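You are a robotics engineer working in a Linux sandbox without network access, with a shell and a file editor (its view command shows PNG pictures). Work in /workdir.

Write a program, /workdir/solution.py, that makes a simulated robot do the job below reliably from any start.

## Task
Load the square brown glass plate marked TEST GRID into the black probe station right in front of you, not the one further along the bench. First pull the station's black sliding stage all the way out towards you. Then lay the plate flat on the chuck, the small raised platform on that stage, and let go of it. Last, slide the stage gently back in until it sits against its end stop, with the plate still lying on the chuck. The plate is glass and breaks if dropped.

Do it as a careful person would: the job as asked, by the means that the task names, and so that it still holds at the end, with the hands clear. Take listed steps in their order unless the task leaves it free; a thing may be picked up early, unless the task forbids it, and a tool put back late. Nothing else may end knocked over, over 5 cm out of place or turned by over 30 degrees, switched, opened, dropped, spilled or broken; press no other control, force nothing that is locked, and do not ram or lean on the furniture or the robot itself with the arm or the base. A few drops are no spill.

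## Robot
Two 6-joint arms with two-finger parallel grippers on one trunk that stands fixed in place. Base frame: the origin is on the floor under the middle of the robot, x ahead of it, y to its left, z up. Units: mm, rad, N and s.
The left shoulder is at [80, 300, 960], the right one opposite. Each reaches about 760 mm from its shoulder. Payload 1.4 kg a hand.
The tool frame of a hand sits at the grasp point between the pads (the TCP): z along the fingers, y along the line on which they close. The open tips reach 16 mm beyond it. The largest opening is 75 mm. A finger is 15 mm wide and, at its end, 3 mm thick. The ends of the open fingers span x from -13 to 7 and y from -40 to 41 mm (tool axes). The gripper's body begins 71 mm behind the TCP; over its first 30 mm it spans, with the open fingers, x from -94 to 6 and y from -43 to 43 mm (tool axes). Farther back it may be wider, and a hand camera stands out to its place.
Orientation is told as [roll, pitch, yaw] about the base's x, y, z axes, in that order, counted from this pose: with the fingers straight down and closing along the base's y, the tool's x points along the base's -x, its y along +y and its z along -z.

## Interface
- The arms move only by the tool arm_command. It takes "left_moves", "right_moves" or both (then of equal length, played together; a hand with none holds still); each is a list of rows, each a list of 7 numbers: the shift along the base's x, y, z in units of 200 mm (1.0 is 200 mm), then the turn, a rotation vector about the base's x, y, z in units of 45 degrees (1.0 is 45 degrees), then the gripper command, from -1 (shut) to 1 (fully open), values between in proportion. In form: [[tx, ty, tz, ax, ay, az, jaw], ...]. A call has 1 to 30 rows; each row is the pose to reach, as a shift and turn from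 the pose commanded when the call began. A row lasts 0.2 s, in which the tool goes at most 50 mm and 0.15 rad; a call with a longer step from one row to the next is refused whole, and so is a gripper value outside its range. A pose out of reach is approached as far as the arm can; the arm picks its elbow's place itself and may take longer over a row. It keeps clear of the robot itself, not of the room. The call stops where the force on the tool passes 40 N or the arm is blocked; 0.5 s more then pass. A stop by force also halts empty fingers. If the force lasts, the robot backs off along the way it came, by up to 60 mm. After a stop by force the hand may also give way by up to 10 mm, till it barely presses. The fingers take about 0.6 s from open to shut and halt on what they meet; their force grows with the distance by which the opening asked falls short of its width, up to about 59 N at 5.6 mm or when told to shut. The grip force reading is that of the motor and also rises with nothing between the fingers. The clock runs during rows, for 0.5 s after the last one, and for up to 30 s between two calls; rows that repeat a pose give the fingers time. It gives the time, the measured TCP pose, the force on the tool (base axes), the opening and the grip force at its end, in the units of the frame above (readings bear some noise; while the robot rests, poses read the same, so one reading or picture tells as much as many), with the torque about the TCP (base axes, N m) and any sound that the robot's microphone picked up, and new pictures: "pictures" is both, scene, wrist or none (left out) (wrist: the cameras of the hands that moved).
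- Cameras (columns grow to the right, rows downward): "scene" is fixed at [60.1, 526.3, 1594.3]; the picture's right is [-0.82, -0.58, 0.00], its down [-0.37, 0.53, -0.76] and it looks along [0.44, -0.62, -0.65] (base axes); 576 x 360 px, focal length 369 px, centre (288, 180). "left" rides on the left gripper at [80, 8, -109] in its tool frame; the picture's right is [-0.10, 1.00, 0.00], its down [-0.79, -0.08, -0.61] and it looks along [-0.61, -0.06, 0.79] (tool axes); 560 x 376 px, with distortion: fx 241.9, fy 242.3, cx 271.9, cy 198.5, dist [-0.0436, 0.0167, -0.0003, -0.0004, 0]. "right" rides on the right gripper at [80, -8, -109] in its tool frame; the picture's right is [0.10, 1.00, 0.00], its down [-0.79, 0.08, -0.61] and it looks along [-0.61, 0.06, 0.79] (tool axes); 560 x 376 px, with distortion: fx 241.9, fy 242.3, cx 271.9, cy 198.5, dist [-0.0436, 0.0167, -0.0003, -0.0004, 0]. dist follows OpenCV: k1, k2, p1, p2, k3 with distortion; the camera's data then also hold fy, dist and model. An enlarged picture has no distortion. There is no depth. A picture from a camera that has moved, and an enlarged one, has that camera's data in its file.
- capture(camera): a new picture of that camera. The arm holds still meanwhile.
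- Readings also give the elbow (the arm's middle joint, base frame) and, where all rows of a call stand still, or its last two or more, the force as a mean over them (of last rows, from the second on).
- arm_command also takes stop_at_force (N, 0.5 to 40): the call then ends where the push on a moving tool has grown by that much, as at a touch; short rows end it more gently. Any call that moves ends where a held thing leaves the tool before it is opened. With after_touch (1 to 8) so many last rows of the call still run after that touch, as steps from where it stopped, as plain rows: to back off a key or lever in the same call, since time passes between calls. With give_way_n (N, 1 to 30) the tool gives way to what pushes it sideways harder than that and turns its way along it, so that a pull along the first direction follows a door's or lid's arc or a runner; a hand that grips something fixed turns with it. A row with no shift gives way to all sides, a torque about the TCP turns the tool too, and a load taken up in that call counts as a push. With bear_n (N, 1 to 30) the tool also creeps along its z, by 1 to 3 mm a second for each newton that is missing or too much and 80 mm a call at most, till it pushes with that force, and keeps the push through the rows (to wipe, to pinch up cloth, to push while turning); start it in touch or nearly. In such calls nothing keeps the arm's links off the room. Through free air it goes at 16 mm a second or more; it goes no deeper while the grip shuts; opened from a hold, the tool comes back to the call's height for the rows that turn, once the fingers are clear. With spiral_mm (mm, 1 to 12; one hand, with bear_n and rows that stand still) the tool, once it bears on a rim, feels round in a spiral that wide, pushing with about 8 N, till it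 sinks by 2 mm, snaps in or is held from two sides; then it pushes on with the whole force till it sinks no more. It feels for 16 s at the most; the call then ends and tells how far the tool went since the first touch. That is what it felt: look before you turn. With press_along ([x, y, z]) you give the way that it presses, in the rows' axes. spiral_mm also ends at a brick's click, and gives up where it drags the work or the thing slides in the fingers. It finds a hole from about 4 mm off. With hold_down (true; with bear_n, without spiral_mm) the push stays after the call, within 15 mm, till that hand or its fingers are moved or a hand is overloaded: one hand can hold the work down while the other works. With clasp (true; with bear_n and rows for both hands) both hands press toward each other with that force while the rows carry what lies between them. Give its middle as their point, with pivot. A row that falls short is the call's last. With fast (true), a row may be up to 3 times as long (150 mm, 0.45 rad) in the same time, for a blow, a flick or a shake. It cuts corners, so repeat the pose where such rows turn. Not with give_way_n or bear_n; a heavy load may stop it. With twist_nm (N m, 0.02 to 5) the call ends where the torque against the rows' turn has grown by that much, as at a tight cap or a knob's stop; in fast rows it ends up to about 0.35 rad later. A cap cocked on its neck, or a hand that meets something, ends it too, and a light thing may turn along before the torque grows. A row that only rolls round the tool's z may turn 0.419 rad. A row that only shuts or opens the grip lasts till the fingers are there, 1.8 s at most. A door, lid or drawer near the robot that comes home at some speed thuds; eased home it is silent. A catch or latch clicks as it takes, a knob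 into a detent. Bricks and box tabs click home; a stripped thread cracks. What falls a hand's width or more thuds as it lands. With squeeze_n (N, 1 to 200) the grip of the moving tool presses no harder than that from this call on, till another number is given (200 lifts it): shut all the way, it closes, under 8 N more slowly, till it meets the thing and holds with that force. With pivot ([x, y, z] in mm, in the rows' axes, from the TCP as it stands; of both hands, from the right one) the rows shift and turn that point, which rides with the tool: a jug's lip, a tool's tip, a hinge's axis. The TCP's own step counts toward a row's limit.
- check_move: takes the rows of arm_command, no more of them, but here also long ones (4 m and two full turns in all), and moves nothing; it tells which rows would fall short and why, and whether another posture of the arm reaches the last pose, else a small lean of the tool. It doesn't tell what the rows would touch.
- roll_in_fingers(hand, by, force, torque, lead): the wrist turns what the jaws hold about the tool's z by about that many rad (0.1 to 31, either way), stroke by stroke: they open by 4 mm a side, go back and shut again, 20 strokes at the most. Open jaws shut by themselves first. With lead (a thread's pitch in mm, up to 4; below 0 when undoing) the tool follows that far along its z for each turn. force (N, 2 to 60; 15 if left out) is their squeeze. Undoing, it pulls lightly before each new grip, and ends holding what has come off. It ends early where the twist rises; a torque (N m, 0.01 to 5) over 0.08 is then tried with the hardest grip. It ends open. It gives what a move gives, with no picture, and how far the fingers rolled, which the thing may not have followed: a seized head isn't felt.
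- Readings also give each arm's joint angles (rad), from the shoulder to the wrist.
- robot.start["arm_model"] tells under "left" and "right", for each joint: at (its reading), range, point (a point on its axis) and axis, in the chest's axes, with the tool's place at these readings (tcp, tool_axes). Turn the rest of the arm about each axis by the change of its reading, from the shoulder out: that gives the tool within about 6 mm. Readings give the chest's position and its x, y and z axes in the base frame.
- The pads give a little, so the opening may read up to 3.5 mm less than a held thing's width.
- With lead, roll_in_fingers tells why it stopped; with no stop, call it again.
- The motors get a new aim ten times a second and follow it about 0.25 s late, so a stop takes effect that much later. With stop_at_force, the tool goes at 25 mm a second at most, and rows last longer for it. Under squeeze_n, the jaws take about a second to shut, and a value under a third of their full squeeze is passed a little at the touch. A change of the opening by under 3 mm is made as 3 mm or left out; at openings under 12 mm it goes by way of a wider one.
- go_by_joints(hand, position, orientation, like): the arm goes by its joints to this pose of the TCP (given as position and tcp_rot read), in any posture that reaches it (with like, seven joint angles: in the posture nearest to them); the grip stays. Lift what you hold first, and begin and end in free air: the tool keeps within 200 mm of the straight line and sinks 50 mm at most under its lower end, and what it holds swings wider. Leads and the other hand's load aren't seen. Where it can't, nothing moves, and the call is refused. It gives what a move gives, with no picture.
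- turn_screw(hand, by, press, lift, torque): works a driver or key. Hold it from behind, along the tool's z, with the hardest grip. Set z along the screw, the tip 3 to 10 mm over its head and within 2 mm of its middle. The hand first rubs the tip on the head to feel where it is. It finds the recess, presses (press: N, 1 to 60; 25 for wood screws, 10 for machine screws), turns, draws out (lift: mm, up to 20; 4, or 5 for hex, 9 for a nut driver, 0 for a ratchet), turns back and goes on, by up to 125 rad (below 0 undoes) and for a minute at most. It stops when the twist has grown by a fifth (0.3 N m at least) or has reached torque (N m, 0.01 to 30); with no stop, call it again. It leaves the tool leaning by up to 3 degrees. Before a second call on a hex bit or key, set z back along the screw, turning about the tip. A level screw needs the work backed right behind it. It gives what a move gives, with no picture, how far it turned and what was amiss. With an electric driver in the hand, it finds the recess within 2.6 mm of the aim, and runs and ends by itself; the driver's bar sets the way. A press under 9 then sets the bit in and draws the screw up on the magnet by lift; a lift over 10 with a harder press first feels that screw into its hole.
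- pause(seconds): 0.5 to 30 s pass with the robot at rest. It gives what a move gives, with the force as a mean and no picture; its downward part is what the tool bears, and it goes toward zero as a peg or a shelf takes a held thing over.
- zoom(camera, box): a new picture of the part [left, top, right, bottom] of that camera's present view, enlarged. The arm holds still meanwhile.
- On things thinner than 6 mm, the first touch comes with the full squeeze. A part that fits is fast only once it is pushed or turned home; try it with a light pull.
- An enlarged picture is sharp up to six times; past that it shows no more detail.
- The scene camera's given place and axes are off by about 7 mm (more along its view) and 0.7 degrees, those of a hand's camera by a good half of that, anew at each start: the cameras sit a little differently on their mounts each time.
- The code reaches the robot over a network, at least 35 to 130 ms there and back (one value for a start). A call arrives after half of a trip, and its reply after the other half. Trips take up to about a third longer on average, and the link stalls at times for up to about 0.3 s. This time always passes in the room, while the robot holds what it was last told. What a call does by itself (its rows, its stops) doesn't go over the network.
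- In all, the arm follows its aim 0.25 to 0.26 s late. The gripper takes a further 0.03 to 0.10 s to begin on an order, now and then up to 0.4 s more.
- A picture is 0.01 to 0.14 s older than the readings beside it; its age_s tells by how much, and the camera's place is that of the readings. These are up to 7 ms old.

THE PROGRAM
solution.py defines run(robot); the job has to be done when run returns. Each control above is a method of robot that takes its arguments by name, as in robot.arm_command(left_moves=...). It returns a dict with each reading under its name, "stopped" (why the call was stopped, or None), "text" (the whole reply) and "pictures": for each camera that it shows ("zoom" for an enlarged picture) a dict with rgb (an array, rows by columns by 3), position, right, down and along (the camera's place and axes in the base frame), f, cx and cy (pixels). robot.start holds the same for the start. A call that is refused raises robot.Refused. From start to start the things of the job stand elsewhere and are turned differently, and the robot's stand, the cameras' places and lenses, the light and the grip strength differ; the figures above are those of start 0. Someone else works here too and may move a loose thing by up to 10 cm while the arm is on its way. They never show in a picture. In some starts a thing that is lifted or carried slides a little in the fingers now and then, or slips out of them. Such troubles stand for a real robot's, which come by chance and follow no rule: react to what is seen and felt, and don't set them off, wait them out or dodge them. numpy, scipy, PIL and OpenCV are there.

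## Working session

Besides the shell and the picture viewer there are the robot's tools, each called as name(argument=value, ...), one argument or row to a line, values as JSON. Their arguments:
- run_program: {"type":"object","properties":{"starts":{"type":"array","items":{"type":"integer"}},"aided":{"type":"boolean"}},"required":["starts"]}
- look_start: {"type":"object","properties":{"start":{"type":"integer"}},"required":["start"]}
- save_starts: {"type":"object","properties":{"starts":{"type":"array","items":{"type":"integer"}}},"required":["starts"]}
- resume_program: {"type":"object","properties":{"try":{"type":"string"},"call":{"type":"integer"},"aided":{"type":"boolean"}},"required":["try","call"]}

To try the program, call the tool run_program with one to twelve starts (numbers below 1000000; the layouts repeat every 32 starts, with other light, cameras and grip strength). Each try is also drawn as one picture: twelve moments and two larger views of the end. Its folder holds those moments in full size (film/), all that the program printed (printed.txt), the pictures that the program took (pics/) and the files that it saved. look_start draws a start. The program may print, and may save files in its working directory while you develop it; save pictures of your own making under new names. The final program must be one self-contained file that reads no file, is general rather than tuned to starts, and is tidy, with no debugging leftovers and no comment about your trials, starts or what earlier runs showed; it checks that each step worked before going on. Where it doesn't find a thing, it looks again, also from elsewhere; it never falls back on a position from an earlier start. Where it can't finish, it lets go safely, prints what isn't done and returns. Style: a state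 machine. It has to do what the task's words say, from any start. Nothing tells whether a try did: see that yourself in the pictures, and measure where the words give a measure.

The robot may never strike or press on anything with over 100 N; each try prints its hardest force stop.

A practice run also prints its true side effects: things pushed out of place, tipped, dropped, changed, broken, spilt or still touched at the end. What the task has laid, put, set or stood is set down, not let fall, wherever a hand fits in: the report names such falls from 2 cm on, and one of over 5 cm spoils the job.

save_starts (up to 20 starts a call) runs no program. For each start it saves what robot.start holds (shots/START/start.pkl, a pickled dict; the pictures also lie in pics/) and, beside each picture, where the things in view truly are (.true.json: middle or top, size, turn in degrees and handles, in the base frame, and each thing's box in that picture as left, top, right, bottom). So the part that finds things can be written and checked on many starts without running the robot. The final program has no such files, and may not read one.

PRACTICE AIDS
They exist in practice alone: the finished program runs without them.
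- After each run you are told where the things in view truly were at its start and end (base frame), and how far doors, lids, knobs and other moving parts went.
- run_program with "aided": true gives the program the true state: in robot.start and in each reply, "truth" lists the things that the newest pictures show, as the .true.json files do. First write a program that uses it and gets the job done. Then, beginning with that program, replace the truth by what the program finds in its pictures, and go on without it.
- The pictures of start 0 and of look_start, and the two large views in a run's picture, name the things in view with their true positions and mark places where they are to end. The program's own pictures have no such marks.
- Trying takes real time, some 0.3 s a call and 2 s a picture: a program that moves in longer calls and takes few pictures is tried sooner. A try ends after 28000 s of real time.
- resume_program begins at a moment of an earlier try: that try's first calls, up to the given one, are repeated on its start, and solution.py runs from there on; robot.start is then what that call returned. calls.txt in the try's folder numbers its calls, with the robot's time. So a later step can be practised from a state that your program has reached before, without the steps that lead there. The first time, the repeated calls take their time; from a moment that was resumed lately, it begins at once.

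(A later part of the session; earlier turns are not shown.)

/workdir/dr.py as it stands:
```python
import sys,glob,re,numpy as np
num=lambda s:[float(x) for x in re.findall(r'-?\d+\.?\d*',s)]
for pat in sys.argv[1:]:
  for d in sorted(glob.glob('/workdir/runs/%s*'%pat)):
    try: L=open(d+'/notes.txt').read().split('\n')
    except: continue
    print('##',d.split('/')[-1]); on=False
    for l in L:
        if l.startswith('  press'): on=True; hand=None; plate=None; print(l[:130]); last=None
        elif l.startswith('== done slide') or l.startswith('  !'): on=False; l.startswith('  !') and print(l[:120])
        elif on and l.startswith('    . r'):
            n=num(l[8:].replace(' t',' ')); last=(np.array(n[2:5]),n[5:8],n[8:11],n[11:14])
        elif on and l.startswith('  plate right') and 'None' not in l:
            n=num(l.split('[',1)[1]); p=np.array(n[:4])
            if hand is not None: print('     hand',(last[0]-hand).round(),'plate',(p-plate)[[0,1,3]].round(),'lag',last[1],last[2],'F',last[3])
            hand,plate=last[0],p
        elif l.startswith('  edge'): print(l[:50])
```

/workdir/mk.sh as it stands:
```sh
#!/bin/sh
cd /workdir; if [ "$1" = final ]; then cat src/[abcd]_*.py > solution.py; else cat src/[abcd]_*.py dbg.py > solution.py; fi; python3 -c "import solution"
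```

resume_program(
  try="037_start105",
  call=76,
)

```text
start 105: the program ran to its end; ended at 277 s after 128 calls; force stops 0; side effects: none; picture: runs/041_start105/film.png
truly, at the start (base frame, mm): probe station 2 stage middle [759.0, 90.0, 1009.0], slid to 0.0 (shut 0.0, open 190.0); photomask middle [568.0, -263.0, 901.0], turned -28.0 degrees; probe station 2 chuck top [760.0, 90.0, 1105.0], turned -90.0 degrees; breakdown tester lead middle [511.0, 267.0, 918.0]; ohmmeter lead middle [528.0, 298.0, 981.0]; breakdown tester range knob middle [563.0, 400.0, 947.0], turned to 0.0 degrees (shut 0.0, open 180.0); breakdown tester run button middle [570.0, 448.0, 952.0], slid to -0.0 (shut 0.0, open 4.0); ohmmeter range knob middle [568.0, 400.0, 1047.0], turned to 0.0 degrees (shut 0.0, open 180.0); ohmmeter run button middle [575.0, 448.0, 1052.0], slid to -0.0 (shut 0.0, open 4.0); probe station 2 ring light switch middle [557.0, -37.0, 977.0], turned to -0.0 degrees (shut 0.0, open 50.0); breakdown tester power switch middle [562.0, 592.0, 944.0], turned to -0.0 degrees (shut 0.0, open 50.0); breakdown tester middle [710.0, 460.0, 950.0], turned -90.0 degrees; ohmmeter power switch middle [567.0, 592.0, 1044.0], turned to -0.0 degrees (shut 0.0, open 50.0); ohmmeter middle [715.0, 460.0, 1050.0], turned -90.0 degrees; computer mouse middle [570.0, -690.0, 919.0], turned -10.0 degrees; lab stool middle [570.0, -80.0, 333.0], turned -110.0 degrees
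truly, at the end (base frame, mm): probe station 2 stage middle [759.0, 90.0, 1009.0], slid to -0.0 (shut 0.0, open 190.0); photomask middle [759.0, 90.0, 1106.0], turned -84.0 degrees; probe station 2 chuck top [760.0, 90.0, 1105.0], turned -90.0 degrees; ohmmeter lead middle [528.0, 298.0, 981.0]; probe station 2 vacuum switch middle [557.0, 215.0, 977.0], turned to -0.0 degrees (shut 0.0, open 50.0); breakdown tester lead middle [511.0, 267.0, 918.0]; ohmmeter range knob middle [568.0, 400.0, 1047.0], turned to 0.0 degrees (shut 0.0, open 180.0); computer mouse middle [570.0, -690.0, 919.0], turned -10.0 degrees; ohmmeter run button middle [575.0, 448.0, 1052.0], slid to -0.0 (shut 0.0, open 4.0); breakdown tester range knob middle [563.0, 400.0, 947.0], turned to 0.0 degrees (shut 0.0, open 180.0); probe station 2 ring light switch middle [557.0, -37.0, 977.0], turned to -0.0 degrees (shut 0.0, open 50.0); capacitance meter power switch middle [562.0, -783.0, 944.0], turned to -0.0 degrees (shut 0.0, open 50.0); breakdown tester run button middle [570.0, 448.0, 952.0], slid to -0.0 (shut 0.0, open 4.0); computer monitor middle [770.0, -415.0, 1133.0], turned -90.0 degrees
truly, parts that move: probe station 2 stage slides from 0 (shut) to 190 (open) mm: 0 at the start, 0 to 190 on the way, -0 at the end; breakdown tester range knob turns from 0 (shut) to 180 (open) degrees: 0 at the start, 0 to 0 on the way, 0 at the end; breakdown tester run button slides from 0 (shut) to 4 (open) mm: -0 at the start, -0 to -0 on the way, -0 at the end; ohmmeter range knob turns from 0 (shut) to 180 (open) degrees: 0 at the start, 0 to 0 on the way, 0 at the end; ohmmeter run button slides from 0 (shut) to 4 (open) mm: -0 at the start, -0 to -0 on the way, -0 at the end; probe station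 2 ring light switch turns from 0 (shut) to 50 (open) degrees: -0 at the start, -0 to -0 on the way, -0 at the end; breakdown tester power switch turns from 0 (shut) to 50 (open) degrees: -0 at the start, -0 to -0 on the way, -0 at the end; ohmmeter power switch turns from 0 (shut) to 50 (open) degrees: -0 at the start, -0 to -0 on the way, -0 at the end
Done.
```

```bash
cd /workdir && python3 dr.py 041; awk '/^  press/{on=1} on{print; n++} n>14{exit}' runs/041_start105/notes.txt | cut -c1-170
```

```text
## 041_start105
  edge [ 447.8 -232.1  901.2] yaw -0.9 tilt [0. 0.
  edge [ 446.6 -236.7  900.4] yaw -0.4 tilt [0. 0.
  press [ 636.2 -237.9  919.3] 72.0 yaw 3 dip 52 [-160.    -0.2    0. ] -39.0 9
     hand [  1.   1. -16.] plate [0. 1. 0.] lag [-11.8, -1.4, -22.7] [-0.4, 3.9, 0.1] F [5.1, 1.2, 5.8]
     hand [-129.   -0.   -2.] plate [-133.   -1.  -26.] lag [-22.0, -0.2, -21.4] [0.5, 5.7, 0.1] F [1.9, -0.2, 3.5]
     hand [-28.  -9.  -0.] plate [-29.  -9. -12.] lag [-16.9, 2.4, -21.2] [0.7, 5.2, 0.6] F [-2.7, -4.1, 1.4]
  edge [ 447.1 -245.8  899.3] yaw -0.9 tilt [0. 0.
  press [ 636.2 -237.9  919.3] 72.0 yaw 3 dip 52 [-160.    -0.2    0. ] -39.0 9
    . r 11 t158 [ 633.2 -236.8  951.2] lag [ -2.9  -1.5 -12. ] [-0.5  1.3  0.4] F [6.3 0.8 2.4] gap 72.0 0.0 
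    . r 2 t160 [ 629.9 -238.1  938.1] lag [ -2.5  -1.7 -10.8] [-0.4  1.3  0.5] F [1.7 0.1 2. ] gap 72.0 0.0 
  plate right v19 [ 632.9 -238.4  904.2] yaw -28.8 tilt [-0.2 -0.1] 
    . r 6 t162 [ 631.3 -237.5  921.6] lag [-11.8  -1.4 -22.7] [-0.4  3.9  0.1] F [5.1 1.2 5.8] gap 72.0 0.0 
  plate right v20 [ 633.  -237.4  903.3] yaw -28.7 tilt [-0.2 -0.1] 
    . r 14 t166 [ 501.8 -238.   920.1] lag [-22.   -0.2 -21.4] [0.5 5.7 0.1] F [ 1.9 -0.2  3.5] gap 72.0 0.1 
  plate right v21 [ 499.6 -238.2  902.6] yaw -54.2 tilt [ 0.1 -0.3] 
    . r 7 t168 [ 473.3 -246.6  919.9] lag [-16.9   2.4 -21.2] [0.7 5.2 0.6] F [-2.7 -4.1  1.4] gap 72.0 0.1 
  plate right v22 [ 470.6 -246.8  902.6] yaw -65.7 tilt [ 0.2 -0.1] 
    . r 5 t170 [ 473.1 -245.5  922.5] lag [ 0.1 -1.1 -0.5] [0.3 0.  0.2] F [-3.4 -2.9 -1.2] gap 72.0 0.2 
    . r 4 t171 [ 464.3 -236.8  962. ] lag [-0.8 -0.4  5.1] [ 0.7 -1.  -0.1] F [-0.4 -1.  -2.4] gap 72.0 0.0 
== done slide_plate t171 out 190.0 
    . r 14 t175 [ 401.  -297.7 1093.2] lag [-1.  -2.4 -3.3] [-0.1  0.3  0.3] F [-5.6  2.  -5.1] gap 75.0 0.1 
  plate right v23 [ 471.6 -246.2  901.3] yaw -65.9 tilt [ 0.2 -0.1] 
```

```bash
cd /workdir && ./mk.sh final && diff final_candidate_1.txt solution.py; md5sum solution.py; awk '{ if (length($0)>m) m=length($0) } END {print "max line", m}' solution.py; grep -c -i -E "dbg|note\(|open\(|truth|pickle" solution.py
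```

```text
46c46,48
<                  ([-300, -85, -150], [-100, 75, 0]))        # the stage, pulled out
---
>                  ([-300, -85, -150], [-100, 75, 0]),        # the stage, pulled out
>                  ([-80, -615, -210], [100, -395, -190]),    # the monitor's foot
>                  ([-72, -770, -130], [100, -240, 265]))     # its screen, with room to lift the hand
cf7f4908a5129a6f863530172145f0c4  solution.py
max line 116
0
```

run_program(
  starts=[112,116,117,118,123,127,130,131,134,137,140,165],
)

```text
start 112: the program ran to its end; ended at 196 s after 149 calls; force stops 0; side effects: none; picture: runs/042_start112/film.png
truly, at the start (base frame, mm): probe station 2 stage middle [759.0, -10.0, 1009.0], slid to 0.0 (shut 0.0, open 190.0); photomask middle [543.0, -327.0, 901.0], turned 31.0 degrees; probe station 2 chuck top [760.0, -10.0, 1105.0], turned -90.0 degrees; breakdown tester range knob middle [563.0, 300.0, 947.0], turned to 0.0 degrees (shut 0.0, open 180.0); breakdown tester lead middle [511.0, 167.0, 918.0]; ohmmeter lead middle [528.0, 198.0, 981.0]; ohmmeter range knob middle [568.0, 300.0, 1047.0], turned to 0.0 degrees (shut 0.0, open 180.0); breakdown tester power switch middle [562.0, 492.0, 944.0], turned to -0.0 degrees (shut 0.0, open 50.0); probe station 2 vacuum switch middle [557.0, 115.0, 977.0], turned to -0.0 degrees (shut 0.0, open 50.0); breakdown tester middle [710.0, 360.0, 950.0], turned -90.0 degrees; ohmmeter middle [715.0, 360.0, 1050.0], turned -90.0 degrees; lab stool middle [570.0, -180.0, 333.0], turned -110.0 degrees
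truly, at the end (base frame, mm): probe station 2 stage middle [759.0, -10.0, 1009.0], slid to -0.0 (shut 0.0, open 190.0); photomask middle [760.0, -11.0, 1106.0], turned 5.0 degrees; probe station 2 chuck top [760.0, -10.0, 1105.0], turned -90.0 degrees; ohmmeter lead middle [528.0, 198.0, 981.0]; ohmmeter range knob middle [568.0, 300.0, 1047.0], turned to 0.0 degrees (shut 0.0, open 180.0); breakdown tester lead middle [511.0, 167.0, 918.0]; probe station 2 vacuum switch middle [557.0, 115.0, 977.0], turned to -0.0 degrees (shut 0.0, open 50.0); breakdown tester range knob middle [563.0, 300.0, 947.0], turned to 0.0 degrees (shut 0.0, open 180.0); computer mouse middle [570.0, -790.0, 919.0], turned -10.0 degrees; computer monitor middle [770.0, -515.0, 1133.0], turned -90.0 degrees; ohmmeter middle [715.0, 360.0, 1050.0], turned -90.0 degrees; probe station 2 ring light switch middle [557.0, -137.0, 977.0], turned to -0.0 degrees (shut 0.0, open 50.0); source meter power switch middle [567.0, -883.0, 1056.0], turned to 50.0 degrees (shut 0.0, open 50.0); breakdown tester middle [710.0, 360.0, 950.0], turned -90.0 degrees; capacitance meter power switch middle [562.0, -883.0, 944.0], turned to -0.0 degrees (shut 0.0, open 50.0)
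truly, parts that move: probe station 2 stage slides from 0 (shut) to 190 (open) mm: 0 at the start, 0 to 190 on the way, -0 at the end; breakdown tester range knob turns from 0 (shut) to 180 (open) degrees: 0 at the start, 0 to 0 on the way, 0 at the end; ohmmeter range knob turns from 0 (shut) to 180 (open) degrees: 0 at the start, 0 to 0 on the way, 0 at the end; breakdown tester power switch turns from 0 (shut) to 50 (open) degrees: -0 at the start, -0 to -0 on the way, -0 at the end; probe station 2 vacuum switch turns from 0 (shut) to 50 (open) degrees: -0 at the start, -0 to -0 on the way, -0 at the end; breakdown tester run button slides from 0 (shut) to 4 (open) mm: -0 at the start, -0 to -0 on the way, -0 at the end; probe station 2 ring light switch turns from 0 (shut) to 50 (open) degrees: -0 at the start, -0 to -0 on the way, -0 at the end; ohmmeter run button slides from 0 (shut) to 4 (open) mm: -0 at the start, -0 to -0 on the way, -0 at the end
Done.

start 116: the program ran to its end; ended at 206 s after 165 calls; force stops 0; side effects: none; picture: runs/042_start116/film.png
truly, at the start (base frame, mm): probe station 2 stage middle [759.0, 90.0, 1009.0], slid to 0.0 (shut 0.0, open 190.0); photomask middle [517.0, -317.0, 901.0], turned -27.0 degrees; probe station 2 chuck top [760.0, 90.0, 1105.0], turned -90.0 degrees; breakdown tester lead middle [511.0, 267.0, 918.0]; ohmmeter lead middle [528.0, 298.0, 981.0]; breakdown tester range knob middle [563.0, 400.0, 947.0], turned to 0.0 degrees (shut 0.0, open 180.0); breakdown tester run button middle [570.0, 448.0, 952.0], slid to -0.0 (shut 0.0, open 4.0); breakdown tester middle [710.0, 460.0, 950.0], turned -90.0 degrees; ohmmeter middle [715.0, 460.0, 1050.0], turned -90.0 degrees
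truly, at the end (base frame, mm): probe station 2 stage middle [759.0, 90.0, 1009.0], slid to -0.0 (shut 0.0, open 190.0); photomask middle [759.0, 89.0, 1106.0], turned -85.0 degrees; probe station 2 chuck top [760.0, 90.0, 1105.0], turned -90.0 degrees; ohmmeter lead middle [528.0, 298.0, 981.0]; breakdown tester lead middle [511.0, 267.0, 918.0]; ohmmeter range knob middle [568.0, 400.0, 1047.0], turned to 0.0 degrees (shut 0.0, open 180.0); computer mouse middle [570.0, -690.0, 919.0], turned -10.0 degrees; probe station 2 ring light switch middle [557.0, -37.0, 977.0], turned to -0.0 degrees (shut 0.0, open 50.0); breakdown tester range knob middle [563.0, 400.0, 947.0], turned to 0.0 degrees (shut 0.0, open 180.0); capacitance meter power switch middle [562.0, -783.0, 944.0], turned to -0.0 degrees (shut 0.0, open 50.0); computer monitor middle [770.0, -415.0, 1133.0], turned -90.0 degrees
truly, parts that move: probe station 2 stage slides from 0 (shut) to 190 (open) mm: 0 at the start, 0 to 190 on the way, -0 at the end; breakdown tester range knob turns from 0 (shut) to 180 (open) degrees: 0 at the start, 0 to 0 on the way, 0 at the end; breakdown tester run button slides from 0 (shut) to 4 (open) mm: -0 at the start, -0 to -0 on the way, -0 at the end; probe station 2 vacuum switch turns from 0 (shut) to 50 (open) degrees: -0 at the start, -0 to -0 on the way, -0 at the end; probe station 2 ring light switch turns from 0 (shut) to 50 (open) degrees: -0 at the start, -0 to -0 on the way, -0 at the end; probe station 2 probe lift lever turns from 0 (shut) to 36 (open) degrees: 36 at the start, 36 to 36 on the way, 36 at the end; source meter power switch turns from 0 (shut) to 50 (open) degrees: 50 at the start, 50 to 50 on the way, 50 at the end; capacitance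 meter power switch turns from 0 (shut) to 50 (open) degrees: -0 at the start, -0 to -0 on the way, -0 at the end
Done.

start 117: the program ran to its end; ended at 196 s after 144 calls; force stops 0; side effects: none; picture: runs/042_start117/film.png
truly, at the start (base frame, mm): probe station 2 stage middle [759.0, 90.0, 1009.0], slid to 0.0 (shut 0.0, open 190.0); photomask middle [524.0, -294.0, 901.0], turned -35.0 degrees; probe station 2 chuck top [760.0, 90.0, 1105.0], turned -90.0 degrees; breakdown tester lead middle [511.0, 267.0, 918.0]; ohmmeter lead middle [528.0, 298.0, 981.0]; breakdown tester range knob middle [563.0, 400.0, 947.0], turned to 0.0 degrees (shut 0.0, open 180.0); probe station 2 vacuum switch middle [557.0, 215.0, 977.0], turned to -0.0 degrees (shut 0.0, open 50.0); breakdown tester run button middle [570.0, 448.0, 952.0], slid to -0.0 (shut 0.0, open 4.0); probe station 2 ring light switch middle [557.0, -37.0, 977.0], turned to -0.0 degrees (shut 0.0, open 50.0); breakdown tester middle [710.0, 460.0, 950.0], turned -90.0 degrees; ohmmeter middle [715.0, 460.0, 1050.0], turned -90.0 degrees; computer mouse middle [570.0, -690.0, 919.0], turned -10.0 degrees; lab stool middle [570.0, -80.0, 333.0], turned -110.0 degrees
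truly, at the end (base frame, mm): probe station 2 stage middle [759.0, 90.0, 1009.0], slid to -0.0 (shut 0.0, open 190.0); photomask middle [759.0, 90.0, 1106.0], turned -85.0 degrees; probe station 2 chuck top [760.0, 90.0, 1105.0], turned -90.0 degrees; probe station 2 vacuum switch middle [557.0, 215.0, 977.0], turned to -0.0 degrees (shut 0.0, open 50.0); breakdown tester lead middle [511.0, 267.0, 918.0]; computer mouse middle [570.0, -690.0, 919.0], turned -10.0 degrees; capacitance meter power switch middle [562.0, -783.0, 944.0], turned to -0.0 degrees (shut 0.0, open 50.0); probe station 2 ring light switch middle [557.0, -37.0, 977.0], turned to -0.0 degrees (shut 0.0, open 50.0); computer monitor middle [770.0, -415.0, 1133.0], turned -90.0 degrees
truly, parts that move: probe station 2 stage slides from 0 (shut) to 190 (open) mm: 0 at the start, 0 to 190 on the way, -0 at the end; breakdown tester range knob turns from 0 (shut) to 180 (open) degrees: 0 at the start, 0 to 0 on the way, 0 at the end; probe station 2 vacuum switch turns from 0 (shut) to 50 (open) degrees: -0 at the start, -0 to -0 on the way, -0 at the end; breakdown tester run button slides from 0 (shut) to 4 (open) mm: -0 at the start, -0 to -0 on the way, -0 at the end; probe station 2 ring light switch turns from 0 (shut) to 50 (open) degrees: -0 at the start, -0 to -0 on the way, -0 at the end; probe station 2 probe lift lever turns from 0 (shut) to 36 (open) degrees: 36 at the start, 36 to 36 on the way, 36 at the end; source meter power switch turns from 0 (shut) to 50 (open) degrees: 50 at the start, 50 to 50 on the way, 50 at the end; capacitance meter power switch turns from 0 (shut) to 50 (open) degrees: -0 at the start, -0 to -0 on the way, -0 at the end
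Done.

start 118: the program ran to its end; ended at 183 s after 144 calls; force stops 0; side effects: none; picture: runs/042_start118/film.png
truly, at the start (base frame, mm): probe station 2 stage middle [759.0, 90.0, 1009.0], slid to 0.0 (shut 0.0, open 190.0); photomask middle [579.0, -275.0, 901.0], turned -78.0 degrees; probe station 2 chuck top [760.0, 90.0, 1105.0], turned -90.0 degrees; breakdown tester lead middle [511.0, 267.0, 918.0]; ohmmeter lead middle [532.0, 298.0, 974.0]; breakdown tester range knob middle [563.0, 400.0, 947.0], turned to 0.0 degrees (shut 0.0, open 180.0); ohmmeter range knob middle [568.0, 400.0, 1047.0], turned to 0.0 degrees (shut 0.0, open 180.0); probe station 2 ring light switch middle [557.0, -37.0, 977.0], turned to -0.0 degrees (shut 0.0, open 50.0); breakdown tester middle [710.0, 460.0, 950.0], turned -90.0 degrees; ohmmeter middle [715.0, 460.0, 1050.0], turned -90.0 degrees; computer monitor middle [770.0, -415.0, 1133.0], turned -90.0 degrees
truly, at the end (base frame, mm): probe station 2 stage middle [759.0, 90.0, 1009.0], slid to -0.0 (shut 0.0, open 190.0); photomask middle [760.0, 90.0, 1106.0], turned -88.0 degrees; probe station 2 chuck top [760.0, 90.0, 1105.0], turned -90.0 degrees; ohmmeter lead middle [528.0, 298.0, 980.0]; breakdown tester lead middle [511.0, 267.0, 918.0]; ohmmeter range knob middle [568.0, 400.0, 1047.0], turned to 0.0 degrees (shut 0.0, open 180.0); probe station 2 ring light switch middle [557.0, -37.0, 977.0], turned to -0.0 degrees (shut 0.0, open 50.0); computer mouse middle [570.0, -690.0, 919.0], turned -10.0 degrees; breakdown tester range knob middle [563.0, 400.0, 947.0], turned to 0.0 degrees (shut 0.0, open 180.0); capacitance meter power switch middle [562.0, -783.0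, 944.0], turned to -0.0 degrees (shut 0.0, open 50.0); computer monitor middle [770.0, -415.0, 1133.0], turned -90.0 degrees
truly, parts that move: probe station 2 stage slides from 0 (shut) to 190 (open) mm: 0 at the start, 0 to 190 on the way, -0 at the end; breakdown tester range knob turns from 0 (shut) to 180 (open) degrees: 0 at the start, 0 to 0 on the way, 0 at the end; ohmmeter range knob turns from 0 (shut) to 180 (open) degrees: 0 at the start, 0 to 0 on the way, 0 at the end; probe station 2 ring light switch turns from 0 (shut) to 50 (open) degrees: -0 at the start, -0 to -0 on the way, -0 at the end; probe station 2 vacuum switch turns from 0 (shut) to 50 (open) degrees: -0 at the start, -0 to -0 on the way, -0 at the end; probe station 2 probe lift lever turns from 0 (shut) to 36 (open) degrees: 36 at the start, 36 to 36 on the way, 36 at the end; ohmmeter power switch turns from 0 (shut) to 50 (open) degrees: -0 at the start, -0 to -0 on the way, -0 at the end; capacitance meter power switch turns from 0 (shut) to 50 (open) degrees: -0 at the start, -0 to -0 on the way, -0 at the end
Done.

start 123: the program ran to its end; ended at 206 s after 167 calls; force stops 0; side effects: none; picture: runs/042_start123/film.png
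truly, at the start (base frame, mm): probe station 2 stage middle [759.0, 40.0, 1009.0], slid to 0.0 (shut 0.0, open 190.0); photomask middle [549.0, -315.0, 901.0], turned -151.0 degrees; probe station 2 chuck top [760.0, 40.0, 1105.0], turned -90.0 degrees; breakdown tester lead middle [511.0, 217.0, 918.0]; breakdown tester range knob middle [563.0, 350.0, 947.0], turned to 0.0 degrees (shut 0.0, open 180.0); breakdown tester run button middle [570.0, 398.0, 952.0], slid to -0.0 (shut 0.0, open 4.0); probe station 2 vacuum switch middle [557.0, 165.0, 977.0], turned to -0.0 degrees (shut 0.0, open 50.0); ohmmeter range knob middle [568.0, 350.0, 1047.0], turned to 0.0 degrees (shut 0.0, open 180.0); ohmmeter run button middle [575.0, 398.0, 1052.0], slid to -0.0 (shut 0.0, open 4.0); probe station 2 ring light switch middle [557.0, -87.0, 977.0], turned to -0.0 degrees (shut 0.0, open 50.0); breakdown tester power switch middle [562.0, 542.0, 944.0], turned to -0.0 degrees (shut 0.0, open 50.0); ohmmeter power switch middle [567.0, 542.0, 1044.0], turned to -0.0 degrees (shut 0.0, open 50.0); breakdown tester middle [710.0, 410.0, 950.0], turned -90.0 degrees; ohmmeter middle [715.0, 410.0, 1050.0], turned -90.0 degrees; lab stool middle [570.0, -130.0, 333.0], turned -110.0 degrees
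truly, at the end (base frame, mm): probe station 2 stage middle [759.0, 40.0, 1009.0], slid to -0.0 (shut 0.0, open 190.0); photomask middle [759.0, 38.0, 1106.0], turned -175.0 degrees; probe station 2 chuck top [760.0, 40.0, 1105.0], turned -90.0 degrees; ohmmeter lead middle [528.0, 248.0, 981.0]; probe station 2 vacuum switch middle [557.0, 165.0, 977.0], turned to -0.0 degrees (shut 0.0, open 50.0); breakdown tester lead middle [511.0, 217.0, 918.0]; ohmmeter range knob middle [568.0, 350.0, 1047.0], turned to 0.0 degrees (shut 0.0, open 180.0); ohmmeter run button middle [575.0, 398.0, 1052.0], slid to -0.0 (shut 0.0, open 4.0); breakdown tester range knob middle [563.0, 350.0, 947.0], turned to 0.0 degrees (shut 0.0, open 180.0); breakdown tester run button middle [570.0, 398.0, 952.0], slid to -0.0 (shut 0.0, open 4.0); computer mouse middle [570.0, -740.0, 919.0], turned -10.0 degrees; probe station 2 ring light switch middle [557.0, -87.0, 977.0], turned to -0.0 degrees (shut 0.0, open 50.0); capacitance meter power switch middle [562.0, -833.0, 944.0], turned to -0.0 degrees (shut 0.0, open 50.0); computer monitor middle [770.0, -465.0, 1133.0], turned -90.0 degrees; ohmmeter power switch middle [567.0, 542.0, 1044.0], turned to -0.0 degrees (shut 0.0, open 50.0); ohmmeter middle [715.0, 410.0, 1050.0], turned -90.0 degrees
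truly, parts that move: probe station 2 stage slides from 0 (shut) to 190 (open) mm: 0 at the start, 0 to 190 on the way, -0 at the end; breakdown tester range knob turns from 0 (shut) to 180 (open) degrees: 0 at the start, 0 to 0 on the way, 0 at the end; breakdown tester run button slides from 0 (shut) to 4 (open) mm: -0 at the start, -0 to -0 on the way, -0 at the end; probe station 2 vacuum switch turns from 0 (shut) to 50 (open) degrees: -0 at the start, -0 to -0 on the way, -0 at the end; ohmmeter range knob turns from 0 (shut) to 180 (open) degrees: 0 at the start, 0 to 0 on the way, 0 at the end; ohmmeter run button slides from 0 (shut) to 4 (open) mm: -0 at the start, -0 to -0 on the way, -0 at the end; probe station 2 ring light switch turns from 0 (shut) to 50 (open) degrees: -0 at the start, -0 to -0 on the way, -0 at the end; breakdown tester power switch turns from 0 (shut) to 50 (open) degrees: -0 at the start, -0 to -0 on the way, -0 at the end
slide_plate: the plate is no longer where it was
Done.

start 127: the program ran to its end; ended at 190 s after 151 calls; force stops 0; side effects: none; picture: runs/042_start127/film.png
truly, at the start (base frame, mm): probe station 2 stage middle [759.0, 90.0, 1009.0], slid to 0.0 (shut 0.0, open 190.0); photomask middle [565.0, -271.0, 901.0], turned 136.0 degrees; probe station 2 chuck top [760.0, 90.0, 1105.0], turned -90.0 degrees; breakdown tester lead middle [511.0, 267.0, 918.0]; ohmmeter lead middle [529.0, 298.0, 980.0]; breakdown tester range knob middle [563.0, 400.0, 947.0], turned to 0.0 degrees (shut 0.0, open 180.0); probe station 2 vacuum switch middle [557.0, 215.0, 977.0], turned to -0.0 degrees (shut 0.0, open 50.0); breakdown tester run button middle [570.0, 448.0, 952.0], slid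 to -0.0 (shut 0.0, open 4.0); ohmmeter range knob middle [568.0, 400.0, 1047.0], turned to 0.0 degrees (shut 0.0, open 180.0); ohmmeter run button middle [575.0, 448.0, 1052.0], slid to -0.0 (shut 0.0, open 4.0); probe station 2 ring light switch middle [557.0, -37.0, 977.0], turned to -0.0 degrees (shut 0.0, open 50.0); breakdown tester middle [710.0, 460.0, 950.0], turned -90.0 degrees; ohmmeter middle [715.0, 460.0, 1050.0], turned -90.0 degrees; computer mouse middle [570.0, -690.0, 919.0], turned -10.0 degrees; lab stool middle [570.0, -80.0, 333.0], turned -110.0 degrees
truly, at the end (base frame, mm): probe station 2 stage middle [759.0, 90.0, 1009.0], slid to -0.0 (shut 0.0, open 190.0); photomask middle [760.0, 90.0, 1106.0], turned 95.0 degrees; probe station 2 chuck top [760.0, 90.0, 1105.0], turned -90.0 degrees; ohmmeter lead middle [528.0, 298.0, 981.0]; probe station 2 vacuum switch middle [557.0, 215.0, 977.0], turned to -0.0 degrees (shut 0.0, open 50.0); breakdown tester lead middle [511.0, 267.0, 918.0]; ohmmeter range knob middle [568.0, 400.0, 1047.0], turned to 0.0 degrees (shut 0.0, open 180.0); computer mouse middle [570.0, -690.0, 919.0], turned -10.0 degrees; ohmmeter run button middle [575.0, 448.0, 1052.0], slid to -0.0 (shut 0.0, open 4.0); breakdown tester range knob middle [563.0, 400.0, 947.0], turned to 0.0 degrees (shut 0.0, open 180.0); probe station 2 ring light switch middle [557.0, -37.0, 977.0], turned to -0.0 degrees (shut 0.0, open 50.0); capacitance meter power switch middle [562.0, -783.0, 944.0], turned to -0.0 degrees (shut 0.0, open 50.0); breakdown tester run button middle [570.0, 448.0, 952.0], slid to -0.0 (shut 0.0, open 4.0); computer monitor middle [770.0, -415.0, 1133.0], turned -90.0 degrees
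truly, parts that move: probe station 2 stage slides from 0 (shut) to 190 (open) mm: 0 at the start, 0 to 190 on the way, -0 at the end; breakdown tester range knob turns from 0 (shut) to 180 (open) degrees: 0 at the start, 0 to 0 on the way, 0 at the end; probe station 2 vacuum switch turns from 0 (shut) to 50 (open) degrees: -0 at the start, -0 to -0 on the way, -0 at the end; breakdown tester run button slides from 0 (shut) to 4 (open) mm: -0 at the start, -0 to -0 on the way, -0 at the end; ohmmeter range knob turns from 0 (shut) to 180 (open) degrees: 0 at the start, 0 to 0 on the way, 0 at the end; ohmmeter run button slides from 0 (shut) to 4 (open) mm: -0 at the start, -0 to -0 on the way, -0 at the end; probe station 2 ring light switch turns from 0 (shut) to 50 (open) degrees: -0 at the start, -0 to -0 on the way, -0 at the end; probe station 2 probe lift lever turns from 0 (shut) to 36 (open) degrees: 36 at the start, 36 to 36 on the way, 36 at the end
Done.

start 130: the program ran to its end; ended at 204 s after 166 calls; force stops 0; side effects: none; picture: runs/042_start130/film.png
truly, at the start (base frame, mm): probe station 2 stage middle [809.0, 90.0, 1009.0], slid to 0.0 (shut 0.0, open 190.0); photomask middle [565.0, -248.0, 901.0], turned 146.0 degrees; probe station 2 chuck top [810.0, 90.0, 1105.0], turned -90.0 degrees; breakdown tester lead middle [561.0, 267.0, 918.0]; probe station 2 vacuum switch middle [607.0, 215.0, 977.0], turned to -0.0 degrees (shut 0.0, open 50.0); breakdown tester range knob middle [613.0, 400.0, 947.0], turned to 0.0 degrees (shut 0.0, open 180.0); probe station 2 ring light switch middle [607.0, -37.0, 977.0], turned to -0.0 degrees (shut 0.0, open 50.0); breakdown tester middle [760.0, 460.0, 950.0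], turned -90.0 degrees; computer mouse middle [620.0, -690.0, 919.0], turned -10.0 degrees
truly, at the end (base frame, mm): probe station 2 stage middle [809.0, 90.0, 1009.0], slid to -0.0 (shut 0.0, open 190.0); photomask middle [809.0, 90.0, 1106.0], turned 95.0 degrees; probe station 2 chuck top [810.0, 90.0, 1105.0], turned -90.0 degrees; probe station 2 vacuum switch middle [607.0, 215.0, 977.0], turned to -0.0 degrees (shut 0.0, open 50.0); breakdown tester lead middle [561.0, 267.0, 918.0]; computer mouse middle [620.0, -690.0, 919.0], turned -10.0 degrees; probe station 2 ring light switch middle [607.0, -37.0, 977.0], turned to -0.0 degrees (shut 0.0, open 50.0); capacitance meter power switch middle [612.0, -783.0, 944.0], turned to -0.0 degrees (shut 0.0, open 50.0)
truly, parts that move: probe station 2 stage slides from 0 (shut) to 190 (open) mm: 0 at the start, 0 to 190 on the way, -0 at the end; probe station 2 vacuum switch turns from 0 (shut) to 50 (open) degrees: -0 at the start, -0 to -0 on the way, -0 at the end; breakdown tester range knob turns from 0 (shut) to 180 (open) degrees: 0 at the start, 0 to 0 on the way, 0 at the end; probe station 2 ring light switch turns from 0 (shut) to 50 (open) degrees: -0 at the start, -0 to -0 on the way, -0 at the end; ohmmeter range knob turns from 0 (shut) to 180 (open) degrees: 0 at the start, 0 to 0 on the way, 0 at the end; breakdown tester run button slides from 0 (shut) to 4 (open) mm: -0 at the start, -0 to -0 on the way, -0 at the end; ohmmeter run button slides from 0 (shut) to 4 (open) mm: -0 at the start, -0 to -0 on the way, -0 at the end; probe station 2 probe lift lever turns from 0 (shut) to 36 (open) degrees: 36 at the start, 36 to 36 on the way, 36 at the end
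Done.

start 131: the program ran to its end; ended at 186 s after 143 calls; force stops 0; side effects: none; picture: runs/042_start131/film.png
truly, at the start (base frame, mm): probe station 2 stage middle [759.0, 40.0, 1009.0], slid to 0.0 (shut 0.0, open 190.0); photomask middle [553.0, -347.0, 901.0], turned -76.0 degrees; probe station 2 chuck top [760.0, 40.0, 1105.0], turned -90.0 degrees; breakdown tester lead middle [511.0, 217.0, 918.0]; ohmmeter lead middle [528.0, 248.0, 981.0]; breakdown tester range knob middle [563.0, 350.0, 947.0], turned to 0.0 degrees (shut 0.0, open 180.0); breakdown tester run button middle [570.0, 398.0, 952.0], slid to -0.0 (shut 0.0, open 4.0); ohmmeter range knob middle [568.0, 350.0, 1047.0], turned to 0.0 degrees (shut 0.0, open 180.0); breakdown tester power switch middle [562.0, 542.0, 944.0], turned to -0.0 degrees (shut 0.0, open 50.0); ohmmeter power switch middle [567.0, 542.0, 1044.0], turned to -0.0 degrees (shut 0.0, open 50.0); breakdown tester middle [710.0, 410.0, 950.0], turned -90.0 degrees; ohmmeter middle [715.0, 410.0, 1050.0], turned -90.0 degrees; lab stool middle [570.0, -130.0, 333.0], turned -110.0 degrees
truly, at the end (base frame, mm): probe station 2 stage middle [759.0, 40.0, 1009.0], slid to -0.0 (shut 0.0, open 190.0); photomask middle [758.0, 39.0, 1106.0], turned -85.0 degrees; probe station 2 chuck top [760.0, 40.0, 1105.0], turned -90.0 degrees; ohmmeter lead middle [528.0, 248.0, 981.0]; probe station 2 vacuum switch middle [557.0, 165.0, 977.0], turned to -0.0 degrees (shut 0.0, open 50.0); breakdown tester lead middle [511.0, 217.0, 918.0]; ohmmeter range knob middle [568.0, 350.0, 1047.0], turned to 0.0 degrees (shut 0.0, open 180.0); breakdown tester range knob middle [563.0, 350.0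, 947.0], turned to 0.0 degrees (shut 0.0, open 180.0); computer mouse middle [570.0, -740.0, 919.0], turned -10.0 degrees; probe station 2 ring light switch middle [557.0, -87.0, 977.0], turned to -0.0 degrees (shut 0.0, open 50.0); computer monitor middle [770.0, -465.0, 1133.0], turned -90.0 degrees; capacitance meter power switch middle [562.0, -833.0, 944.0], turned to -0.0 degrees (shut 0.0, open 50.0); ohmmeter power switch middle [567.0, 542.0, 1044.0], turned to -0.0 degrees (shut 0.0, open 50.0); ohmmeter middle [715.0, 410.0, 1050.0], turned -90.0 degrees
truly, parts that move: probe station 2 stage slides from 0 (shut) to 190 (open) mm: 0 at the start, 0 to 190 on the way, -0 at the end; breakdown tester range knob turns from 0 (shut) to 180 (open) degrees: 0 at the start, 0 to 0 on the way, 0 at the end; breakdown tester run button slides from 0 (shut) to 4 (open) mm: -0 at the start, -0 to -0 on the way, -0 at the end; ohmmeter range knob turns from 0 (shut) to 180 (open) degrees: 0 at the start, 0 to 0 on the way, 0 at the end; breakdown tester power switch turns from 0 (shut) to 50 (open) degrees: -0 at the start, -0 to -0 on the way, -0 at the end; ohmmeter power switch turns from 0 (shut) to 50 (open) degrees: -0 at the start, -0 to -0 on the way, -0 at the end; probe station 2 vacuum switch turns from 0 (shut) to 50 (open) degrees: -0 at the start, -0 to -0 on the way, -0 at the end; probe station 2 ring light switch turns from 0 (shut) to 50 (open) degrees: -0 at the start, -0 to -0 on the way, -0 at the end
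Done.

start 134: the program ran to its end; ended at 218 s after 169 calls; force stops 0; side effects: none; picture: runs/042_start134/film.png
truly, at the start (base frame, mm): probe station 2 stage middle [809.0, 40.0, 1009.0], slid to 0.0 (shut 0.0, open 190.0); photomask middle [558.0, -126.0, 901.0], turned 75.0 degrees; probe station 2 chuck top [810.0, 40.0, 1105.0], turned -90.0 degrees; breakdown tester lead middle [561.0, 217.0, 918.0]; ohmmeter lead middle [578.0, 248.0, 981.0]; breakdown tester range knob middle [613.0, 350.0, 947.0], turned to 0.0 degrees (shut 0.0, open 180.0); probe station 2 vacuum switch middle [607.0, 165.0, 977.0], turned to -0.0 degrees (shut 0.0, open 50.0); ohmmeter range knob middle [618.0, 350.0, 1047.0], turned to 0.0 degrees (shut 0.0, open 180.0); probe station 2 ring light switch middle [607.0, -87.0, 977.0], turned to -0.0 degrees (shut 0.0, open 50.0); ohmmeter power switch middle [617.0, 542.0, 1044.0], turned to -0.0 degrees (shut 0.0, open 50.0); breakdown tester middle [760.0, 410.0, 950.0], turned -90.0 degrees; ohmmeter middle [765.0, 410.0, 1050.0], turned -90.0 degrees; lab stool middle [620.0, -130.0, 333.0], turned -110.0 degrees
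truly, at the end (base frame, mm): probe station 2 stage middle [809.0, 40.0, 1009.0], slid to -0.0 (shut 0.0, open 190.0); photomask middle [808.0, 39.0, 1106.0], turned 95.0 degrees; probe station 2 chuck top [810.0, 40.0, 1105.0], turned -90.0 degrees; ohmmeter lead middle [578.0, 248.0, 981.0]; breakdown tester lead middle [561.0, 217.0, 918.0]; probe station 2 vacuum switch middle [607.0, 165.0, 977.0], turned to -0.0 degrees (shut 0.0, open 50.0); ohmmeter range knob middle [618.0, 350.0, 1047.0], turned to 0.0 degrees (shut 0.0, open 180.0); breakdown tester range knob middle [613.0, 350.0, 947.0], turned to 0.0 degrees (shut 0.0, open 180.0); computer mouse middle [620.0, -740.0, 919.0], turned -10.0 degrees; probe station 2 ring light switch middle [607.0, -87.0, 977.0], turned to -0.0 degrees (shut 0.0, open 50.0); capacitance meter power switch middle [612.0, -833.0, 944.0], turned to -0.0 degrees (shut 0.0, open 50.0); ohmmeter power switch middle [617.0, 542.0, 1044.0], turned to -0.0 degrees (shut 0.0, open 50.0)
truly, parts that move: probe station 2 stage slides from 0 (shut) to 190 (open) mm: 0 at the start, 0 to 190 on the way, -0 at the end; breakdown tester range knob turns from 0 (shut) to 180 (open) degrees: 0 at the start, 0 to 0 on the way, 0 at the end; probe station 2 vacuum switch turns from 0 (shut) to 50 (open) degrees: -0 at the start, -0 to -0 on the way, -0 at the end; ohmmeter range knob turns from 0 (shut) to 180 (open) degrees: 0 at the start, 0 to 0 on the way, 0 at the end; probe station 2 ring light switch turns from 0 (shut) to 50 (open) degrees: -0 at the start, -0 to -0 on the way, -0 at the end; ohmmeter power switch turns from 0 (shut) to 50 (open) degrees: -0 at the start, -0 to -0 on the way, -0 at the end; probe station 2 probe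 lift lever turns from 0 (shut) to 36 (open) degrees: 36 at the start, 36 to 36 on the way, 36 at the end; ohmmeter run button slides from 0 (shut) to 4 (open) mm: -0 at the start, -0 to -0 on the way, -0 at the end
Done.

start 137: the program ran to its end; ended at 201 s after 152 calls; force stops 0; side effects: none; picture: runs/042_start137/film.png
truly, at the start (base frame, mm): probe station 2 stage middle [759.0, 90.0, 1009.0], slid to 0.0 (shut 0.0, open 190.0); photomask middle [568.0, -263.0, 901.0], turned -28.0 degrees; probe station 2 chuck top [760.0, 90.0, 1105.0], turned -90.0 degrees; breakdown tester lead middle [511.0, 267.0, 918.0]; probe station 2 vacuum switch middle [557.0, 215.0, 977.0], turned to -0.0 degrees (shut 0.0, open 50.0); breakdown tester run button middle [570.0, 448.0, 952.0], slid to -0.0 (shut 0.0, open 4.0); probe station 2 ring light switch middle [557.0, -37.0, 977.0], turned to -0.0 degrees (shut 0.0, open 50.0); breakdown tester middle [710.0, 460.0, 950.0], turned -90.0 degrees; computer mouse middle [570.0, -690.0, 919.0], turned -10.0 degrees
truly, at the end (base frame, mm): probe station 2 stage middle [759.0, 90.0, 1009.0], slid to -0.0 (shut 0.0, open 190.0); photomask middle [758.0, 89.0, 1106.0], turned -85.0 degrees; probe station 2 chuck top [760.0, 90.0, 1105.0], turned -90.0 degrees; probe station 2 vacuum switch middle [557.0, 215.0, 977.0], turned to -0.0 degrees (shut 0.0, open 50.0); computer mouse middle [570.0, -690.0, 919.0], turned -10.0 degrees; probe station 2 ring light switch middle [557.0, -37.0, 977.0], turned to -0.0 degrees (shut 0.0, open 50.0); capacitance meter power switch middle [562.0, -783.0, 944.0], turned to -0.0 degrees (shut 0.0, open 50.0); computer monitor middle [770.0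, -415.0, 1133.0], turned -90.0 degrees
truly, parts that move: probe station 2 stage slides from 0 (shut) to 190 (open) mm: 0 at the start, 0 to 190 on the way, -0 at the end; probe station 2 vacuum switch turns from 0 (shut) to 50 (open) degrees: -0 at the start, -0 to -0 on the way, -0 at the end; breakdown tester run button slides from 0 (shut) to 4 (open) mm: -0 at the start, -0 to -0 on the way, -0 at the end; probe station 2 ring light switch turns from 0 (shut) to 50 (open) degrees: -0 at the start, -0 to -0 on the way, -0 at the end; probe station 2 probe lift lever turns from 0 (shut) to 36 (open) degrees: 36 at the start, 36 to 36 on the way, 36 at the end; ohmmeter range knob turns from 0 (shut) to 180 (open) degrees: 0 at the start, 0 to 0 on the way, 0 at the end; ohmmeter run button slides from 0 (shut) to 4 (open) mm: -0 at the start, -0 to -0 on the way, -0 at the end; breakdown tester range knob turns from 0 (shut) to 180 (open) degrees: 0 at the start, 0 to 0 on the way, 0 at the end
Done.

start 140: the program ran to its end; ended at 203 s after 167 calls; force stops 0; side effects: none; picture: runs/042_start140/film.png
truly, at the start (base frame, mm): probe station 2 stage middle [759.0, 40.0, 1009.0], slid to 0.0 (shut 0.0, open 190.0); photomask middle [528.0, -283.0, 901.0], turned 21.0 degrees; probe station 2 chuck top [760.0, 40.0, 1105.0], turned -90.0 degrees; breakdown tester lead middle [511.0, 217.0, 918.0]; breakdown tester range knob middle [563.0, 350.0, 947.0], turned to 0.0 degrees (shut 0.0, open 180.0); breakdown tester run button middle [570.0, 398.0, 952.0], slid to -0.0 (shut 0.0, open 4.0); probe station 2 vacuum switch middle [557.0, 165.0, 977.0], turned to -0.0 degrees (shut 0.0, open 50.0); ohmmeter range knob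 middle [568.0, 350.0, 1047.0], turned to 0.0 degrees (shut 0.0, open 180.0); ohmmeter run button middle [575.0, 398.0, 1052.0], slid to -0.0 (shut 0.0, open 4.0); probe station 2 ring light switch middle [557.0, -87.0, 977.0], turned to -0.0 degrees (shut 0.0, open 50.0); breakdown tester middle [710.0, 410.0, 950.0], turned -90.0 degrees; ohmmeter middle [715.0, 410.0, 1050.0], turned -90.0 degrees; lab stool middle [570.0, -130.0, 333.0], turned -110.0 degrees
truly, at the end (base frame, mm): probe station 2 stage middle [759.0, 40.0, 1009.0], slid to -0.0 (shut 0.0, open 190.0); photomask middle [759.0, 39.0, 1106.0], turned 6.0 degrees; probe station 2 chuck top [760.0, 40.0, 1105.0], turned -90.0 degrees; ohmmeter lead middle [528.0, 248.0, 981.0]; probe station 2 vacuum switch middle [557.0, 165.0, 977.0], turned to -0.0 degrees (shut 0.0, open 50.0); breakdown tester lead middle [511.0, 217.0, 918.0]; ohmmeter range knob middle [568.0, 350.0, 1047.0], turned to 0.0 degrees (shut 0.0, open 180.0); ohmmeter run button middle [575.0, 398.0, 1052.0], slid to -0.0 (shut 0.0, open 4.0); breakdown tester range knob middle [563.0, 350.0, 947.0], turned to 0.0 degrees (shut 0.0, open 180.0); breakdown tester run button middle [570.0, 398.0, 952.0], slid to -0.0 (shut 0.0, open 4.0); computer mouse middle [570.0, -740.0, 919.0], turned -10.0 degrees; probe station 2 ring light switch middle [557.0, -87.0, 977.0], turned to -0.0 degrees (shut 0.0, open 50.0); source meter power switch middle [567.0, -833.0, 1056.0], turned to 50.0 degrees (shut 0.0, open 50.0); computer monitor middle [770.0, -465.0, 1133.0], turned -90.0 degrees; capacitance meter power switch middle [562.0, -833.0, 944.0], turned to -0.0 degrees (shut 0.0, open 50.0); ohmmeter middle [715.0, 410.0, 1050.0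], turned -90.0 degrees
truly, parts that move: probe station 2 stage slides from 0 (shut) to 190 (open) mm: 0 at the start, 0 to 190 on the way, -0 at the end; breakdown tester range knob turns from 0 (shut) to 180 (open) degrees: 0 at the start, 0 to 0 on the way, 0 at the end; breakdown tester run button slides from 0 (shut) to 4 (open) mm: -0 at the start, -0 to -0 on the way, -0 at the end; probe station 2 vacuum switch turns from 0 (shut) to 50 (open) degrees: -0 at the start, -0 to -0 on the way, -0 at the end; ohmmeter range knob turns from 0 (shut) to 180 (open) degrees: 0 at the start, 0 to 0 on the way, 0 at the end; ohmmeter run button slides from 0 (shut) to 4 (open) mm: -0 at the start, -0 to -0 on the way, -0 at the end; probe station 2 ring light switch turns from 0 (shut) to 50 (open) degrees: -0 at the start, -0 to -0 on the way, -0 at the end; probe station 2 probe lift lever turns from 0 (shut) to 36 (open) degrees: 36 at the start, 36 to 36 on the way, 36 at the end
slide_plate: the plate is no longer where it was
Done.

start 165: the program ran to its end; ended at 223 s after 181 calls; force stops 0; side effects: none; picture: runs/042_start165/film.png
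truly, at the start (base frame, mm): probe station 2 stage middle [809.0, -10.0, 1009.0], slid to 0.0 (shut 0.0, open 190.0); photomask middle [558.0, -222.0, 901.0], turned 173.0 degrees; probe station 2 chuck top [810.0, -10.0, 1105.0], turned -90.0 degrees; breakdown tester lead middle [561.0, 167.0, 918.0]; breakdown tester range knob middle [613.0, 300.0, 947.0], turned to 0.0 degrees (shut 0.0, open 180.0); ohmmeter lead middle [578.0, 198.0, 981.0]; breakdown tester run button middle [620.0, 348.0, 952.0], slid to -0.0 (shut 0.0, open 4.0); ohmmeter range knob middle [618.0, 300.0, 1047.0], turned to 0.0 degrees (shut 0.0, open 180.0); probe station 2 ring light switch middle [607.0, -137.0, 977.0], turned to -0.0 degrees (shut 0.0, open 50.0); ohmmeter run button middle [625.0, 348.0, 1052.0], slid to -0.0 (shut 0.0, open 4.0); breakdown tester power switch middle [612.0, 492.0, 944.0], turned to -0.0 degrees (shut 0.0, open 50.0); probe station 2 vacuum switch middle [607.0, 115.0, 977.0], turned to -0.0 degrees (shut 0.0, open 50.0); ohmmeter power switch middle [617.0, 492.0, 1044.0], turned to -0.0 degrees (shut 0.0, open 50.0); breakdown tester middle [760.0, 360.0, 950.0], turned -90.0 degrees; ohmmeter middle [765.0, 360.0, 1050.0], turned -90.0 degrees; lab stool middle [620.0, -180.0, 333.0], turned -110.0 degrees
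truly, at the end (base frame, mm): probe station 2 stage middle [809.0, -10.0, 1009.0], slid to -0.0 (shut 0.0, open 190.0); photomask middle [808.0, -9.0, 1106.0], turned -175.0 degrees; probe station 2 chuck top [810.0, -10.0, 1105.0], turned -90.0 degrees; ohmmeter lead middle [578.0, 198.0, 981.0]; ohmmeter range knob middle [618.0, 300.0, 1047.0], turned to 0.0 degrees (shut 0.0, open 180.0); breakdown tester lead middle [561.0, 167.0, 918.0]; probe station 2 vacuum switch middle [607.0, 115.0, 977.0], turned to -0.0 degrees (shut 0.0, open 50.0); ohmmeter run button middle [625.0, 348.0, 1052.0], slid to -0.0 (shut 0.0, open 4.0); breakdown tester range knob middle [613.0, 300.0, 947.0], turned to 0.0 degrees (shut 0.0, open 180.0); breakdown tester run button middle [620.0, 348.0, 952.0], slid to -0.0 (shut 0.0, open 4.0); ohmmeter power switch middle [617.0, 492.0, 1044.0], turned to -0.0 degrees (shut 0.0, open 50.0); computer mouse middle [620.0, -790.0, 919.0], turned -10.0 degrees; breakdown tester power switch middle [612.0, 492.0, 944.0], turned to -0.0 degrees (shut 0.0, open 50.0); probe station 2 ring light switch middle [607.0, -137.0, 977.0], turned to -0.0 degrees (shut 0.0, open 50.0); computer monitor middle [820.0, -515.0, 1133.0], turned -90.0 degrees
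truly, parts that move: probe station 2 stage slides from 0 (shut) to 190 (open) mm: 0 at the start, 0 to 190 on the way, -0 at the end; breakdown tester range knob turns from 0 (shut) to 180 (open) degrees: 0 at the start, 0 to 0 on the way, 0 at the end; breakdown tester run button slides from 0 (shut) to 4 (open) mm: -0 at the start, -0 to -0 on the way, -0 at the end; ohmmeter range knob turns from 0 (shut) to 180 (open) degrees: 0 at the start, 0 to 0 on the way, 0 at the end; probe station 2 ring light switch turns from 0 (shut) to 50 (open) degrees: -0 at the start, -0 to -0 on the way, -0 at the end; ohmmeter run button slides from 0 (shut) to 4 (open) mm: -0 at the start, -0 to -0 on the way, -0 at the end; breakdown tester power switch turns from 0 (shut) to 50 (open) degrees: -0 at the start, -0 to -0 on the way, -0 at the end; probe station 2 vacuum switch turns from 0 (shut) to 50 (open) degrees: -0 at the start, -0 to -0 on the way, -0 at the end
Done.
```

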